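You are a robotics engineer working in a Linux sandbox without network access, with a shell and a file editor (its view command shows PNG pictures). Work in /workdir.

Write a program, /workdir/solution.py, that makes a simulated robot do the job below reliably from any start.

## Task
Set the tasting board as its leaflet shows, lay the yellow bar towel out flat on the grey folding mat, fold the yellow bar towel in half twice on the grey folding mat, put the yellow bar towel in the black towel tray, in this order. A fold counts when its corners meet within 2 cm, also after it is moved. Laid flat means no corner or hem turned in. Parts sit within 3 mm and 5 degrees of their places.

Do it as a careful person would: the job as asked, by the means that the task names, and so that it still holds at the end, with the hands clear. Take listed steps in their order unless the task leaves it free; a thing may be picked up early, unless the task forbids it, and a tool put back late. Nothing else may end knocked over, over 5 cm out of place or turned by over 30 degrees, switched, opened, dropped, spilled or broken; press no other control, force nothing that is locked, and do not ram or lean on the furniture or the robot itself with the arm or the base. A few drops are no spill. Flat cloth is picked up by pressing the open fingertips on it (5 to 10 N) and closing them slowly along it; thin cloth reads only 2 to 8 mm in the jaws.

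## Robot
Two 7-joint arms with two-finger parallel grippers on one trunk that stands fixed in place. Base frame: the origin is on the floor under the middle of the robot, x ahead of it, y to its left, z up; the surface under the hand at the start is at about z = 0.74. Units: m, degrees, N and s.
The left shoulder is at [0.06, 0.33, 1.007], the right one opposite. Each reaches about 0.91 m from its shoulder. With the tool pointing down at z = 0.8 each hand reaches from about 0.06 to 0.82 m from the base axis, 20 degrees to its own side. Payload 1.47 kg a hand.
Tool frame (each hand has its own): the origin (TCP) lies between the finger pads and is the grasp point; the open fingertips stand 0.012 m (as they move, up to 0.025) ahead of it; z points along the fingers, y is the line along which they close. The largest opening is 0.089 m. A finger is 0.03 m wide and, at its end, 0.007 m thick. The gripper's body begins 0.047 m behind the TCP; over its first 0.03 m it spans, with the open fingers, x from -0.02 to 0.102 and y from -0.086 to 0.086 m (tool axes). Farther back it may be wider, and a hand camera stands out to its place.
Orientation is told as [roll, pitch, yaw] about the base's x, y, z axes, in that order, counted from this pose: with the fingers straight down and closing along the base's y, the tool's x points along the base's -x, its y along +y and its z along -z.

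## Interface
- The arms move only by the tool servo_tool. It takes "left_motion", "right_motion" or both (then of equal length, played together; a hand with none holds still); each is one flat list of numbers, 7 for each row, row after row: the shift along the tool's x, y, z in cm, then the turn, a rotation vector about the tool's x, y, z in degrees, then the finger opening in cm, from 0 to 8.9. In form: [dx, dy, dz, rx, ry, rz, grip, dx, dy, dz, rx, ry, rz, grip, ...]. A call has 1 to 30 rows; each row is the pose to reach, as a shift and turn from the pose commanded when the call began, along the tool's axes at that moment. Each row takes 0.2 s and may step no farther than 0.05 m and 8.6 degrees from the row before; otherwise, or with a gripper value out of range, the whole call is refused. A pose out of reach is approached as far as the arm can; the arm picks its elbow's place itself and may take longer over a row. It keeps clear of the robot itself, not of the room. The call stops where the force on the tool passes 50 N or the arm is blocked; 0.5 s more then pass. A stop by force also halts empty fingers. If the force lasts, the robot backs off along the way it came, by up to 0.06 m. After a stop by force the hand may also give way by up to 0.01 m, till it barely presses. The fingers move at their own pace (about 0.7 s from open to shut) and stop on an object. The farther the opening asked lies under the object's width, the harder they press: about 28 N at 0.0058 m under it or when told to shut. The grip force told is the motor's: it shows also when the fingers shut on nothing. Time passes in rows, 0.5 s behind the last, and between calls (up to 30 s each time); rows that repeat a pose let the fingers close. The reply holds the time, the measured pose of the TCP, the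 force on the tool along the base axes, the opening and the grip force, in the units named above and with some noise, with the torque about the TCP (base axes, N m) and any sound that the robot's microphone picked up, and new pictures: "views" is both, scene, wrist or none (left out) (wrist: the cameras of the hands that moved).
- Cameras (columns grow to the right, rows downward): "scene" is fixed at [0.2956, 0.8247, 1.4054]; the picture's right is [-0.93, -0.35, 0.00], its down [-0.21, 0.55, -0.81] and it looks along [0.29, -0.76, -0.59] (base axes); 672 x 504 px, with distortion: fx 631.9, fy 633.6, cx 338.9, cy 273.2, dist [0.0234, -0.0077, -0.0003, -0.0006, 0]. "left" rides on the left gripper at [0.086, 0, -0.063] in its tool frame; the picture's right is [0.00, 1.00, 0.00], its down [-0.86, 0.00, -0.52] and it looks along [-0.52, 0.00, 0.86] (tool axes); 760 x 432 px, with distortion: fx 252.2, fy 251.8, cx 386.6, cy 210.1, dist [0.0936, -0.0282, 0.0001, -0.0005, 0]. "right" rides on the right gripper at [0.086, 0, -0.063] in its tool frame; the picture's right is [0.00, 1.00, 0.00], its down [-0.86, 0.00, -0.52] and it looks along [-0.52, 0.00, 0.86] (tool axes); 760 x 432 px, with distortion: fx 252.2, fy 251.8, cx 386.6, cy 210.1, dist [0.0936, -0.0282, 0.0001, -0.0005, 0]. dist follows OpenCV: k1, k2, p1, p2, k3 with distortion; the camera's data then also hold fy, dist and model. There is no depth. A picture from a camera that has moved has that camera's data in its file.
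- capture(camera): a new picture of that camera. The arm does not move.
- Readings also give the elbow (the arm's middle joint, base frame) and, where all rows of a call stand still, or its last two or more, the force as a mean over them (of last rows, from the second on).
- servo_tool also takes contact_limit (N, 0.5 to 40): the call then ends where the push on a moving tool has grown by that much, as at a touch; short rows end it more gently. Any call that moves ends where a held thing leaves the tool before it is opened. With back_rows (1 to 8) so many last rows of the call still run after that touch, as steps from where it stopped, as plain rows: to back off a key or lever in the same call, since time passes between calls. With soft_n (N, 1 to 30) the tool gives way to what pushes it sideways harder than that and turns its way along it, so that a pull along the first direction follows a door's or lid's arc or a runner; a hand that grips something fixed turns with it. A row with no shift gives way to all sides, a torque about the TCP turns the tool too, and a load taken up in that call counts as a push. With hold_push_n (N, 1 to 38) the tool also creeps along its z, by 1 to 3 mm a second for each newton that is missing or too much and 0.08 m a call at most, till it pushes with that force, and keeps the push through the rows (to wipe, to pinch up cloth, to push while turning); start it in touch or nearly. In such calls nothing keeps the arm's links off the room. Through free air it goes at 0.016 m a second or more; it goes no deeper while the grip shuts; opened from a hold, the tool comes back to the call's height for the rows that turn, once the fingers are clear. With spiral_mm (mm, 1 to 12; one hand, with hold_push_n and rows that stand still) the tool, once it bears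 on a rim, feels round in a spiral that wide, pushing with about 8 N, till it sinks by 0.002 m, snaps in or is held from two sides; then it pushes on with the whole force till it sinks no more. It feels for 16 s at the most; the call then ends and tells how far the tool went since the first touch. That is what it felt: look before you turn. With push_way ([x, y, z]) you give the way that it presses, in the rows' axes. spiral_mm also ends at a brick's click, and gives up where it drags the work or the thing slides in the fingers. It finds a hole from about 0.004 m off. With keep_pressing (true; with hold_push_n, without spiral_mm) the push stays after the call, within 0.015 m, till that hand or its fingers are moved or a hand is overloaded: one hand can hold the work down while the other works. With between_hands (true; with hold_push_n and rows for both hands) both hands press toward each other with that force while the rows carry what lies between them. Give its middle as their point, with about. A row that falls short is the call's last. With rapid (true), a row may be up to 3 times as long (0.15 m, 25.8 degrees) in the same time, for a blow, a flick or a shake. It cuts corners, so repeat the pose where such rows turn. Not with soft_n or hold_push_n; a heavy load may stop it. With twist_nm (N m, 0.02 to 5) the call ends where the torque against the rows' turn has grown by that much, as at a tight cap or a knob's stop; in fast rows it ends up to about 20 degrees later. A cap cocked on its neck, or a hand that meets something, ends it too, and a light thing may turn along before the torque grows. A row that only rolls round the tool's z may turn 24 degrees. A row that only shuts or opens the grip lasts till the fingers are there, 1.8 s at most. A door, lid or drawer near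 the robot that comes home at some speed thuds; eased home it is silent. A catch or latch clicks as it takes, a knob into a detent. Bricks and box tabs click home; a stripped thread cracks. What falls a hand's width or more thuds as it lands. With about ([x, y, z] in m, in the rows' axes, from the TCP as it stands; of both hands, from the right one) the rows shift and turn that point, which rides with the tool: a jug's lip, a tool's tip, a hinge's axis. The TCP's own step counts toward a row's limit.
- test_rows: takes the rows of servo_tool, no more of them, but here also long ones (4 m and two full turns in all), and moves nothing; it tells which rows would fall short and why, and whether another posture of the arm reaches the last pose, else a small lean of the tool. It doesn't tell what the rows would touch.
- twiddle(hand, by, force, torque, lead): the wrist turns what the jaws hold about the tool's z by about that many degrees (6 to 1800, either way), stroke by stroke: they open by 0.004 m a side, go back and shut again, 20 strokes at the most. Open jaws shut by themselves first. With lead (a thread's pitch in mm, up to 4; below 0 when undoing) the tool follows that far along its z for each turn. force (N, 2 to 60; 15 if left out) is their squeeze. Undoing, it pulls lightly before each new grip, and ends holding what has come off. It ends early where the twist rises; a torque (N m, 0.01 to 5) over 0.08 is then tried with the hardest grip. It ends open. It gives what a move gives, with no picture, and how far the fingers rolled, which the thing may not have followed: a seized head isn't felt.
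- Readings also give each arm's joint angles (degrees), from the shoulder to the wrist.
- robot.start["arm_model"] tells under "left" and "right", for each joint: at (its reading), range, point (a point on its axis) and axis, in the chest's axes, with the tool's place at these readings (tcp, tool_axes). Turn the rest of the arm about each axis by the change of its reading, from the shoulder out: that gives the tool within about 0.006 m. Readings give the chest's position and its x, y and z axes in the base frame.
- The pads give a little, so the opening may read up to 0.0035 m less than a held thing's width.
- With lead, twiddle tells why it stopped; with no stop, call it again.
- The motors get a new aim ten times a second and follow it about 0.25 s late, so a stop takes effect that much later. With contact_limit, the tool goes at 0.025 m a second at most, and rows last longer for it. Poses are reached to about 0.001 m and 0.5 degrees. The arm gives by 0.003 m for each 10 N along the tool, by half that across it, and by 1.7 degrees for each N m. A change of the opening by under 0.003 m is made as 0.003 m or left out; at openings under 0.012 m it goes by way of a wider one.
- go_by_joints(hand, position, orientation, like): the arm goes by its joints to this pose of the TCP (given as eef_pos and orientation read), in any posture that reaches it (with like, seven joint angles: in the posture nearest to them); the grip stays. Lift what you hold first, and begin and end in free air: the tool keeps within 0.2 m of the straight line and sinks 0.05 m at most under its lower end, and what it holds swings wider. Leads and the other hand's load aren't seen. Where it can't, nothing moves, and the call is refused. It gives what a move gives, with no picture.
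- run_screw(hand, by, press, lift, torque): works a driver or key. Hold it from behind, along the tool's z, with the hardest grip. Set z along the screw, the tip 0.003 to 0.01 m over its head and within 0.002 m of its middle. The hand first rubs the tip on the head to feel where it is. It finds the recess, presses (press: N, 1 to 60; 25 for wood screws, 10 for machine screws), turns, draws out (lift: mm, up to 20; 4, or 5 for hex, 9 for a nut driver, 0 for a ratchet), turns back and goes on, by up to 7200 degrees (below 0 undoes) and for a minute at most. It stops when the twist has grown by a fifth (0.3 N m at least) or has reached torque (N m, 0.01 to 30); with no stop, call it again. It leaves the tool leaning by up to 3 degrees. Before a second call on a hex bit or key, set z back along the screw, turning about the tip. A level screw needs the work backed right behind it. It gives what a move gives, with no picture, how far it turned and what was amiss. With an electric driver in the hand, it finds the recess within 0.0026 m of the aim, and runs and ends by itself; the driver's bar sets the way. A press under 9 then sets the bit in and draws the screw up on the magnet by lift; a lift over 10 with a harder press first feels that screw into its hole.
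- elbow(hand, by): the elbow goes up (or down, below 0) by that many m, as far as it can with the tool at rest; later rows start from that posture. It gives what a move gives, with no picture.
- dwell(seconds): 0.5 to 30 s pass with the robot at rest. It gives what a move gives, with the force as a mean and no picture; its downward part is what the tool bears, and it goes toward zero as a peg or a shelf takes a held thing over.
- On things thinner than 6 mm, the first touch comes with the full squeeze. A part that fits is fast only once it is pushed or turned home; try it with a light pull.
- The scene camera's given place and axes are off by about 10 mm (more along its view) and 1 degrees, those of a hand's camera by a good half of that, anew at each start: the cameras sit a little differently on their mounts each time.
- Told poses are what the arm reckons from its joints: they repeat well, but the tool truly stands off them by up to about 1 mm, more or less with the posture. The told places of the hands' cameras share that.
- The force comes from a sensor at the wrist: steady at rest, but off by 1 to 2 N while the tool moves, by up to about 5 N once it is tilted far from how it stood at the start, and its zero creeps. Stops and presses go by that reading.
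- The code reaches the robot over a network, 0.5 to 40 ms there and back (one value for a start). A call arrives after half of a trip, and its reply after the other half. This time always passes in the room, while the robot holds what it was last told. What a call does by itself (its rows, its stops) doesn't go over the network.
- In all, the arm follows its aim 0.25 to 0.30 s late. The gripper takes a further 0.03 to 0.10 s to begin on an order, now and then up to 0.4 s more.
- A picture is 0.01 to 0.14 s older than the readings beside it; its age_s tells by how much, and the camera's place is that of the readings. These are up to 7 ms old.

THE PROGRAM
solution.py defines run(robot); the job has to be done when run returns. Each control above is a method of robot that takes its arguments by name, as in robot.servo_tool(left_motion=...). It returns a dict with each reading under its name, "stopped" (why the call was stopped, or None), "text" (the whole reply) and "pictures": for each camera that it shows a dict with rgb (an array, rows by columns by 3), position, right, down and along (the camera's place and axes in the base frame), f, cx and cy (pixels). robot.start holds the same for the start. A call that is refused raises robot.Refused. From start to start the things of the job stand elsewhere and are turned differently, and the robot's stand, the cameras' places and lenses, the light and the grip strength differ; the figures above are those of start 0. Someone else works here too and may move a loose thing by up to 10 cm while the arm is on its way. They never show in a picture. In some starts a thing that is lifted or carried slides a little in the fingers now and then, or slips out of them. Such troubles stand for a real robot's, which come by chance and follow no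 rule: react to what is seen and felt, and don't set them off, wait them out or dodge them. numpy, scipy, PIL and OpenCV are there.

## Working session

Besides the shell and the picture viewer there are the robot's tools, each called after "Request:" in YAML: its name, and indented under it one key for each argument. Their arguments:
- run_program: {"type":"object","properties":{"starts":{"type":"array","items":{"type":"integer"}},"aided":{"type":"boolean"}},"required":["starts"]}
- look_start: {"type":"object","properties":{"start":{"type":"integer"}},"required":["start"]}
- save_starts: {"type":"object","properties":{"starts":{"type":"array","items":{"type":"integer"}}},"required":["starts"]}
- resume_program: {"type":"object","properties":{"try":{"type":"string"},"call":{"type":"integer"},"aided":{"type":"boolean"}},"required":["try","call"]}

Start 0 reads:
time_s: 0.0
left_eef_pos: [0.4115, 0.2113, 1.0651]
left_orientation: [-0.1, 0.1, 0.1]
left_force: [0.0, 0.0, 0.0]
left_ft_torque: [0.0, 0.0, 0.0]
left_width: 0.0888
left_grasp_force: 0.0
left_joint angles: [37.5, -21.9, -15.4, 121.6, -5.7, 79.7, -155.8]
left_elbow: [0.0192, 0.3789, 1.298]
right_eef_pos: [0.4294, -0.1742, 1.0017]
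right_orientation: [-0.1, 0.0, 0.0]
right_force: [0.0, 0.0, 0.0]
right_ft_torque: [0.0, 0.0, 0.0]
right_width: 0.0888
right_grasp_force: 0.2
right_joint angles: [82.3, -24.8, -51.4, 125.4, -20.3, 71.8, -139.6]
right_elbow: [0.0879, -0.428, 1.2869]
chest position: [0.0, -0.0002, 1.007]
chest axes: [[1.0, 0.0004, 0.0], [-0.0004, 1.0, 0.0], [0.0, 0.0, 1.0]]
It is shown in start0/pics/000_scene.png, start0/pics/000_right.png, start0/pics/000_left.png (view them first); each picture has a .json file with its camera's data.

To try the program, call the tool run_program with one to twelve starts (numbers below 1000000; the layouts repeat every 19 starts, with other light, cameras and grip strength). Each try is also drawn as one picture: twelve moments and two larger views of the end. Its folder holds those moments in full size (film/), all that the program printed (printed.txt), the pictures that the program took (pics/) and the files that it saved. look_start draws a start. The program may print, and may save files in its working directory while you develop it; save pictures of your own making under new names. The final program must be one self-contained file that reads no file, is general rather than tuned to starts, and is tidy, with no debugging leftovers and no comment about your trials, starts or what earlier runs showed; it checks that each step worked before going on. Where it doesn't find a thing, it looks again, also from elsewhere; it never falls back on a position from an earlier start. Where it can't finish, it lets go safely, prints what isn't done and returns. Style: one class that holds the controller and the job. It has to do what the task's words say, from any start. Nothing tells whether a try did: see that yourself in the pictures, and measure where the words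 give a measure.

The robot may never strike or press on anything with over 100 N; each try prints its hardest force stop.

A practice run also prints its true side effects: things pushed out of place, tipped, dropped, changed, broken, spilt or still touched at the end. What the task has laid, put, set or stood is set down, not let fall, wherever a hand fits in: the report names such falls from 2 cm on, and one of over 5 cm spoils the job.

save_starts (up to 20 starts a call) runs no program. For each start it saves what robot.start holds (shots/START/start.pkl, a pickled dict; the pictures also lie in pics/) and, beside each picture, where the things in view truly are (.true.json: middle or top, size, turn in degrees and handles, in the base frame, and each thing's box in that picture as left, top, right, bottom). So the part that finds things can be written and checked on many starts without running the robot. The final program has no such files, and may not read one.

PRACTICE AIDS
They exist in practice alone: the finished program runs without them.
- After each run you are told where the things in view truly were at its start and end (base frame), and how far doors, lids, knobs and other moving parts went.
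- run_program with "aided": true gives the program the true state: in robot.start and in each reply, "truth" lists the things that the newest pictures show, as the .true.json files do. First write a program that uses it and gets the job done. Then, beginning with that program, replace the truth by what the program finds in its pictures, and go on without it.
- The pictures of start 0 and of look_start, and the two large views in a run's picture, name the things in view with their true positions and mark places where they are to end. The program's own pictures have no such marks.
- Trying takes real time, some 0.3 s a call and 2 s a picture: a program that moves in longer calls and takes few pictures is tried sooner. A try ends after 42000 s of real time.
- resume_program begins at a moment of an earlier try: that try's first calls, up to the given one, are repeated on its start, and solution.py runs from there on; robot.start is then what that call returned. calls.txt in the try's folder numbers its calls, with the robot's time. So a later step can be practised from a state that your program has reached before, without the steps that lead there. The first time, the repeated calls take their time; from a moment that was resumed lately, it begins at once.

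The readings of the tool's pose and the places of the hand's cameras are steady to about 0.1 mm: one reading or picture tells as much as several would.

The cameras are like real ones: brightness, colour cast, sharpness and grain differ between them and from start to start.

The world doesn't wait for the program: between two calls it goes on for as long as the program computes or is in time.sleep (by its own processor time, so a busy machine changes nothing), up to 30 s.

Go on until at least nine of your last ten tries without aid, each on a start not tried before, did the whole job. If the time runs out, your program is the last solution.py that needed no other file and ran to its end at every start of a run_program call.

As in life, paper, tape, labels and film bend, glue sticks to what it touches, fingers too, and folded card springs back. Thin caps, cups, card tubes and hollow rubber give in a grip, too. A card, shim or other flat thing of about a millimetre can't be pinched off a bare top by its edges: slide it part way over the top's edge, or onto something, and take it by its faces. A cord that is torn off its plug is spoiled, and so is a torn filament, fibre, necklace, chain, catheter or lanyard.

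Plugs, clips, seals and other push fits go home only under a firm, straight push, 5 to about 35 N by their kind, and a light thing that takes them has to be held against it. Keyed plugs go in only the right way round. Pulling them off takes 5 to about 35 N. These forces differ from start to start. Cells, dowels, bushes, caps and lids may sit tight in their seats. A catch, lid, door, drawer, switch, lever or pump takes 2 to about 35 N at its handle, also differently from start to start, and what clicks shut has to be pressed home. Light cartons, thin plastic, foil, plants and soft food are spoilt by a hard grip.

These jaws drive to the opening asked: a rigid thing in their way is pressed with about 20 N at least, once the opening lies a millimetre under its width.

```bash
cd /workdir; ls -laR . | head -50; for f in start0/pics/*.json; do echo $f; cat $f; echo; done; nproc; free -g; python3 -c "import cv2, scipy, numpy; print(cv2.__version__, scipy.__version__, numpy.__version__)"; pip list 2>/dev/null
```

```text
.:
total 16
drwxr-xr-x  4 agent agent 4096 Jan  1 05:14 .
drwxr-xr-x 22 root  root  4096 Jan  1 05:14 ..
drwxr-xr-x  2 agent agent 4096 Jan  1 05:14 pics
drwxr-xr-x  3 agent agent 4096 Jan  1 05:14 start0

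./pics:
total 8
drwxr-xr-x 2 agent agent 4096 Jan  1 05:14 .
drwxr-xr-x 4 agent agent 4096 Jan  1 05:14 ..

./start0:
total 12
drwxr-xr-x 3 agent agent 4096 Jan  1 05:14 .
drwxr-xr-x 4 agent agent 4096 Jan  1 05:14 ..
drwxr-xr-x 2 agent agent 4096 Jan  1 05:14 pics

./start0/pics:
total 1360
drwxr-xr-x 2 agent agent   4096 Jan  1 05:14 .
drwxr-xr-x 3 agent agent   4096 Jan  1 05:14 ..
-rw-r--r-- 1 agent agent    275 Jan  1  1970 000_left.json
-rw-r--r-- 1 agent agent 415410 Jan  1  1970 000_left.png
-rw-r--r-- 1 agent agent    274 Jan  1  1970 000_right.json
-rw-r--r-- 1 agent agent 483353 Jan  1  1970 000_right.png
-rw-r--r-- 1 agent agent    279 Jan  1  1970 000_scene.json
-rw-r--r-- 1 agent agent 466442 Jan  1  1970 000_scene.png
start0/pics/000_left.json
{"position": [0.3251, 0.2103, 1.1285], "right": [-0.0025, 1.0, -0.0001], "down": [0.8563, 0.0022, 0.5167], "along": [0.5167, 0.0013, -0.8563], "f": 252.2, "cx": 386.6, "cy": 210.1, "fy": 251.8, "dist": [0.0936, -0.0282, 0.0001, -0.0005, 0], "model": "radial", "age_s": 0.081}
start0/pics/000_right.json
{"position": [0.3434, -0.1739, 1.064], "right": [0.0003, 1.0, 0.0002], "down": [0.8552, -0.0003, 0.5183], "along": [0.5183, 0.0001, -0.8552], "f": 252.2, "cx": 386.6, "cy": 210.1, "fy": 251.8, "dist": [0.0936, -0.0282, 0.0001, -0.0005, 0], "model": "radial", "age_s": 0.098}
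start0/pics/000_scene.json
{"position": [0.2956, 0.8247, 1.4054], "right": [-0.9349, -0.3548, 0.0], "down": [-0.2089, 0.5505, -0.8082], "along": [0.2868, -0.7557, -0.5888], "f": 631.9, "cx": 338.9, "cy": 273.2, "fy": 633.6, "dist": [0.0234, -0.0077, -0.0003, -0.0006, 0], "model": "radial", "age_s": 0.094}
2
               total        used        free      shared  buff/cache   available
Mem:               3           0           3           0           0           3
Swap:              0           0           0
4.12.0 1.16.1 2.3.5
```

View /workdir/start0/pics/000_scene.png

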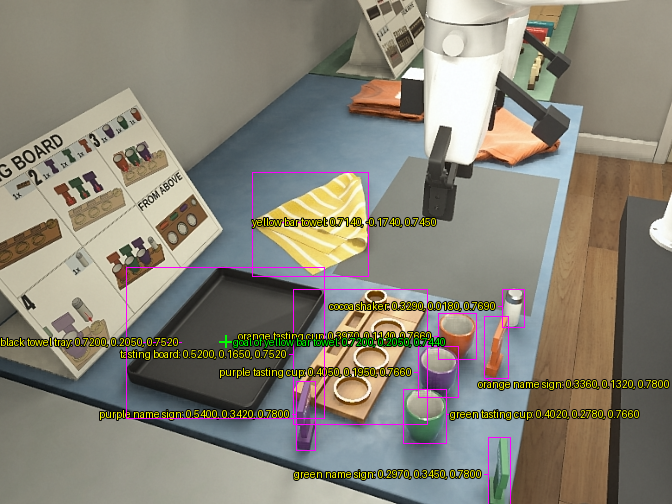

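View /workdir/start0/pics/000_right.png

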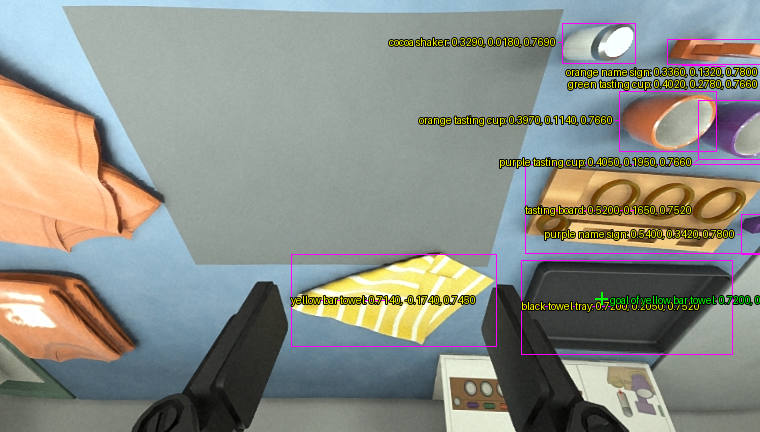

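View /workdir/start0/pics/000_left.png

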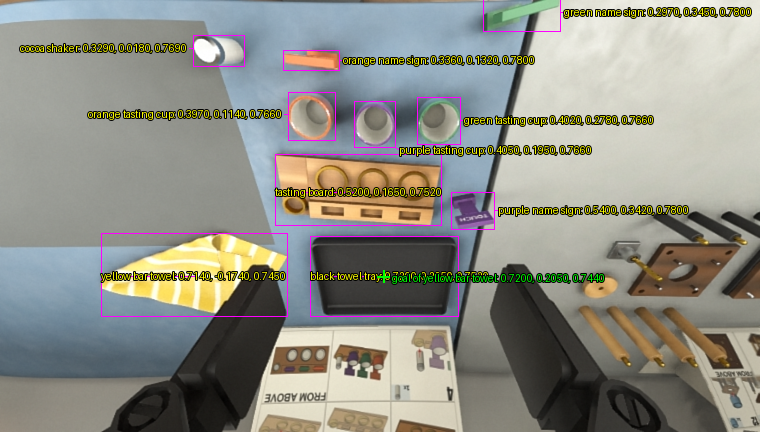

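Request:
save_starts:
  starts: [0,1,2,3,4,5,6,7,8,9,10,11,12,13,14,15,16,17,18]

```text
shots/0: start.pkl, pics/000_scene.true.json, pics/000_right.true.json, pics/000_left.true.json
shots/1: start.pkl, pics/000_scene.true.json, pics/000_right.true.json, pics/000_left.true.json
shots/2: start.pkl, pics/000_scene.true.json, pics/000_right.true.json, pics/000_left.true.json
shots/3: start.pkl, pics/000_scene.true.json, pics/000_right.true.json, pics/000_left.true.json
shots/4: start.pkl, pics/000_scene.true.json, pics/000_right.true.json, pics/000_left.true.json
shots/5: start.pkl, pics/000_scene.true.json, pics/000_right.true.json, pics/000_left.true.json
shots/6: start.pkl, pics/000_scene.true.json, pics/000_right.true.json, pics/000_left.true.json
shots/7: start.pkl, pics/000_scene.true.json, pics/000_right.true.json, pics/000_left.true.json
shots/8: start.pkl, pics/000_scene.true.json, pics/000_right.true.json, pics/000_left.true.json
shots/9: start.pkl, pics/000_scene.true.json, pics/000_right.true.json, pics/000_left.true.json
shots/10: start.pkl, pics/000_scene.true.json, pics/000_right.true.json, pics/000_left.true.json
shots/11: start.pkl, pics/000_scene.true.json, pics/000_right.true.json, pics/000_left.true.json
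shots/12: start.pkl, pics/000_scene.true.json, pics/000_right.true.json, pics/000_left.true.json
shots/13: start.pkl, pics/000_scene.true.json, pics/000_right.true.json, pics/000_left.true.json
shots/14: start.pkl, pics/000_scene.true.json, pics/000_right.true.json, pics/000_left.true.json
shots/15: start.pkl, pics/000_scene.true.json, pics/000_right.true.json, pics/000_left.true.json
shots/16: start.pkl, pics/000_scene.true.json, pics/000_right.true.json, pics/000_left.true.json
shots/17: start.pkl, pics/000_scene.true.json, pics/000_right.true.json, pics/000_left.true.json
shots/18: start.pkl, pics/000_scene.true.json, pics/000_right.true.json, pics/000_left.true.json
```

```bash
cd /workdir; ls shots/0 shots/0/pics; cat shots/0/pics/000_scene.true.json; echo; python3 -c "
import pickle
s=pickle.load(open('shots/0/start.pkl','rb'))
for k,v in s.items():
    if k=='pictures':
        for c,p in v.items(): print(c,{kk:(vv if kk!='rgb' else vv.shape) for kk,vv in p.items()})
    else: print(k,v)
"
```

```text
shots/0:
pics
start.pkl

shots/0/pics:
000_left.json
000_left.png
000_left.true.json
000_right.json
000_right.png
000_right.true.json
000_scene.json
000_scene.png
000_scene.true.json
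{"time_s": 0.0, "things": [{"name": "tasting board", "centre": [0.52, 0.165, 0.752], "size": [0.255, 0.105, 0.024], "yaw": -94.0, "tilt": 0, "foot_top_z": [0.74, 0.764], "box": [293, 289, 427, 424]}, {"name": "orange tasting cup", "centre": [0.397, 0.114, 0.766], "size": [0.052, 0.051, 0.052], "yaw": 87.0, "tilt": 0, "foot_top_z": [0.74, 0.792], "box": [438, 313, 476, 359]}, {"name": "orange name sign", "centre": [0.336, 0.132, 0.78], "size": [0.05, 0.016, 0.08], "yaw": -95.0, "tilt": 0, "foot_top_z": [0.74, 0.82], "box": [484, 316, 508, 378]}, {"name": "green tasting cup", "centre": [0.402, 0.278, 0.766], "size": [0.052, 0.051, 0.052], "yaw": 32.0, "tilt": 0, "foot_top_z": [0.74, 0.792], "box": [403, 389, 446, 443]}, {"name": "green name sign", "centre": [0.297, 0.345, 0.78], "size": [0.05, 0.016, 0.08], "yaw": 101.0, "tilt": 0, "foot_top_z": [0.74, 0.82], "box": [488, 437, 510, 513]}, {"name": "purple tasting cup", "centre": [0.405, 0.195, 0.766], "size": [0.052, 0.051, 0.052], "yaw": 90.0, "tilt": 0, "foot_top_z": [0.74, 0.792], "box": [418, 346, 458, 397]}, {"name": "purple name sign", "centre": [0.54, 0.342, 0.78], "size": [0.05, 0.016, 0.08], "yaw": 102.0, "tilt": 0, "foot_top_z": [0.74, 0.82], "box": [296, 381, 315, 450]}, {"name": "cocoa shaker", "centre": [0.329, 0.018, 0.769], "size": [0.026, 0.026, 0.058], "yaw": 163.0, "tilt": 0, "foot_top_z": [0.74, 0.798], "box": [502, 289, 524, 327]}, {"name": "yellow bar towel", "centre": [0.714, -0.174, 0.745], "corners": [[0.627, -0.159, 0.748], [0.74, -0.352, 0.744], [0.847, -0.102, 0.749], [0.669, 0.013, 0.741]], "top_z": 0.765, "own_corners": [[0.669, 0.013, 0.741], [0.736, -0.127, 0.743], [0.731, -0.258, 0.744], [0.666, -0.054, 0.742]], "lies_open": 0.44, "box": [252, 172, 368, 276]}, {"name": "grey folding mat", "top":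 [0.47, -0.25, 0.74], "size": [0.49, 0.34], "yaw": 90.0}, {"name": "black towel tray inside", "top": [0.72, 0.205, 0.744], "size": [0.26, 0.19], "yaw": 90.0}, {"name": "black towel tray", "centre": [0.72, 0.205, 0.752], "size": [0.27, 0.2, 0.025], "yaw": -90.0, "tilt": 0, "foot_top_z": [0.74, 0.765], "box": [126, 267, 324, 418]}]}
stopped None
text time_s: 0.0
left_eef_pos: [0.4115, 0.2113, 1.0651]
left_orientation: [-0.1, 0.1, 0.1]
left_force: [0.0, 0.0, 0.0]
left_ft_torque: [0.0, 0.0, 0.0]
left_width: 0.0888
left_grasp_force: 0.0
left_joint angles: [37.5, -21.9, -15.4, 121.6, -5.7, 79.7, -155.8]
left_elbow: [0.0192, 0.3789, 1.298]
right_eef_pos: [0.4294, -0.1742, 1.0017]
right_orientation: [-0.1, 0.0, 0.0]
right_force: [0.0, 0.0, 0.0]
right_ft_torque: [0.0, 0.0, 0.0]
right_width: 0.0888
right_grasp_force: 0.2
right_joint angles: [82.3, -24.8, -51.4, 125.4, -20.3, 71.8, -139.6]
right_elbow: [0.0879, -0.428, 1.2869]
chest position: [0.0, -0.0002, 1.007]
chest axes: [[1.0, 0.0004, 0.0], [-0.0004, 1.0, 0.0], [0.0, 0.0, 1.0]]
time_s 0.0
left_eef_pos [0.4115, 0.2113, 1.0651]
left_orientation [-0.1, 0.1, 0.1]
left_force [0.0, 0.0, 0.0]
left_ft_torque [0.0, 0.0, 0.0]
left_width 0.0888
left_grasp_force 0.0
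left_joint angles [37.5, -21.9, -15.4, 121.6, -5.7, 79.7, -155.8]
left_elbow [0.0192, 0.3789, 1.298]
right_eef_pos [0.4294, -0.1742, 1.0017]
right_orientation [-0.1, 0.0, 0.0]
right_force [0.0, 0.0, 0.0]
right_ft_torque [0.0, 0.0, 0.0]
right_width 0.0888
right_grasp_force 0.2
right_joint angles [82.3, -24.8, -51.4, 125.4, -20.3, 71.8, -139.6]
right_elbow [0.0879, -0.428, 1.2869]
chest position [0.0, -0.0002, 1.007]
chest axes [[1.0, 0.0004, 0.0], [-0.0004, 1.0, 0.0], [0.0, 0.0, 1.0]]
scene {'position': array([0.2956, 0.8247, 1.4054]), 'right': array([-0.9349, -0.3548,  0.    ]), 'down': array([-0.2089,  0.5505, -0.8082]), 'along': array([ 0.2868, -0.7557, -0.5888]), 'f': 631.9, 'cx': 338.9, 'cy': 273.2, 'fy': 633.6, 'dist': array([ 0.0234, -0.0077, -0.0003, -0.0006,  0.    ]), 'model': 'radial', 'age_s': 0.094, 'rgb': (504, 672, 3)}
right {'position': array([ 0.3434, -0.1739,  1.064 ]), 'right': array([3.e-04, 1.e+00, 2.e-04]), 'down': array([ 8.552e-01, -3.000e-04,  5.183e-01]), 'along': array([ 5.183e-01,  1.000e-04, -8.552e-01]), 'f': 252.2, 'cx': 386.6, 'cy': 210.1, 'fy': 251.8, 'dist': array([ 0.0936, -0.0282,  0.0001, -0.0005,  0.    ]), 'model': 'radial', 'age_s': 0.098, 'rgb': (432, 760, 3)}
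left {'position': array([0.3251, 0.2103, 1.1285]), 'right': array([-2.5e-03,  1.0e+00, -1.0e-04]), 'down': array([0.8563, 0.0022, 0.5167]), 'along': array([ 0.5167,  0.0013, -0.8563]), 'f': 252.2, 'cx': 386.6, 'cy': 210.1, 'fy': 251.8, 'dist': array([ 0.0936, -0.0282,  0.0001, -0.0005,  0.    ]), 'model': 'radial', 'age_s': 0.081, 'rgb': (432, 760, 3)}
arm_model {'left': {'at': [37.47, -21.86, -15.43, 121.57, -5.68, 79.66, -155.76], 'range': [[-175.0, 175.0], [-116.0, 118.0], [-175.0, 175.0], [-3.0, 181.0], [-175.0, 175.0], [-95.0, 178.0], [-175.0, 175.0]], 'point': [[0.06, 0.33, 0.0], [0.06, 0.33, 0.0], [-0.0266, 0.3964, 0.2719], [0.0192, 0.3789, 0.2908], [0.3425, 0.2425, 0.3049], [0.3425, 0.2425, 0.3049], [0.4117, 0.2113, 0.2079]], 'axis': [[0.0, 0.0, -1.0], [0.6084, 0.7936, 0.0], [0.2955, -0.2265, -0.9281], [0.3905, 0.9152, -0.0991], [-0.8975, 0.4025, 0.1801], [0.4089, 0.9126, -0.0018], [0.0012, 0.0014, 1.0]], 'slides': [False, False, False, False, False, False, False], 'tcp': [0.4115, 0.2111, 0.0581], 'tool_axes': [[-1.0, -0.0018, 0.0012], [-0.0018, 1.0, -0.0014], [-0.0012, -0.0014, -1.0]]}, 'right': {'at': [82.34, -24.76, -51.35, 125.43, -20.25, 71.77, -139.64], 'range': [[-175.0, 175.0], [-116.0, 118.0], [-175.0, 175.0], [-3.0, 181.0], [-175.0, 175.0], [-95.0, 178.0], [-175.0, 175.0]], 'point': [[0.06, -0.33, 0.0], [0.06, -0.33, 0.0], [0.0436, -0.4516, 0.2661], [0.0882, -0.4276, 0.2798], [0.3711, -0.223, 0.2416], [0.3711, -0.223, 0.2416], [0.4292, -0.174, 0.1446]], 'axis': [[0.0, 0.0, 1.0], [-0.9911, 0.1334, 0.0], [-0.0559, -0.4151, 0.9081], [-0.5243, 0.7862, 0.3271], [0.7247, 0.6137, -0.3133], [-0.6467, 0.7628, -0.0017], [0.0008, -0.0016, -1.0]], 'slides': [False, False, False, False, False, False, False], 'tcp': [0.4293, -0.1743, -0.0052], 'tool_axes': [[-1.0, 0.0013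, -0.0008], [0.0013, 1.0, -0.0016], [0.0008, -0.0016, -1.0]]}}
```

```bash
cd /workdir; mkdir -p tmp; cat > tmp/mont.py <<'E'
import pickle,cv2,numpy as np,sys
def S(i): return pickle.load(open(f'/workdir/shots/{i}/start.pkl','rb'))
for k,ids in enumerate([range(0,6),range(6,12),range(12,18)]):
    ims=[]
    for i in ids:
        im=S(i)['pictures']['scene']['rgb'][:,:,::-1].copy()
        im=cv2.resize(im,(672,504))
        cv2.putText(im,str(i),(5,30),0,1,(0,0,255),2)
        ims.append(im)
    cv2.imwrite(f'tmp/m{k}.png',np.vstack([np.hstack(ims[:3]),np.hstack(ims[3:])]))
E
python3 tmp/mont.py
```

```text
(no output)
```

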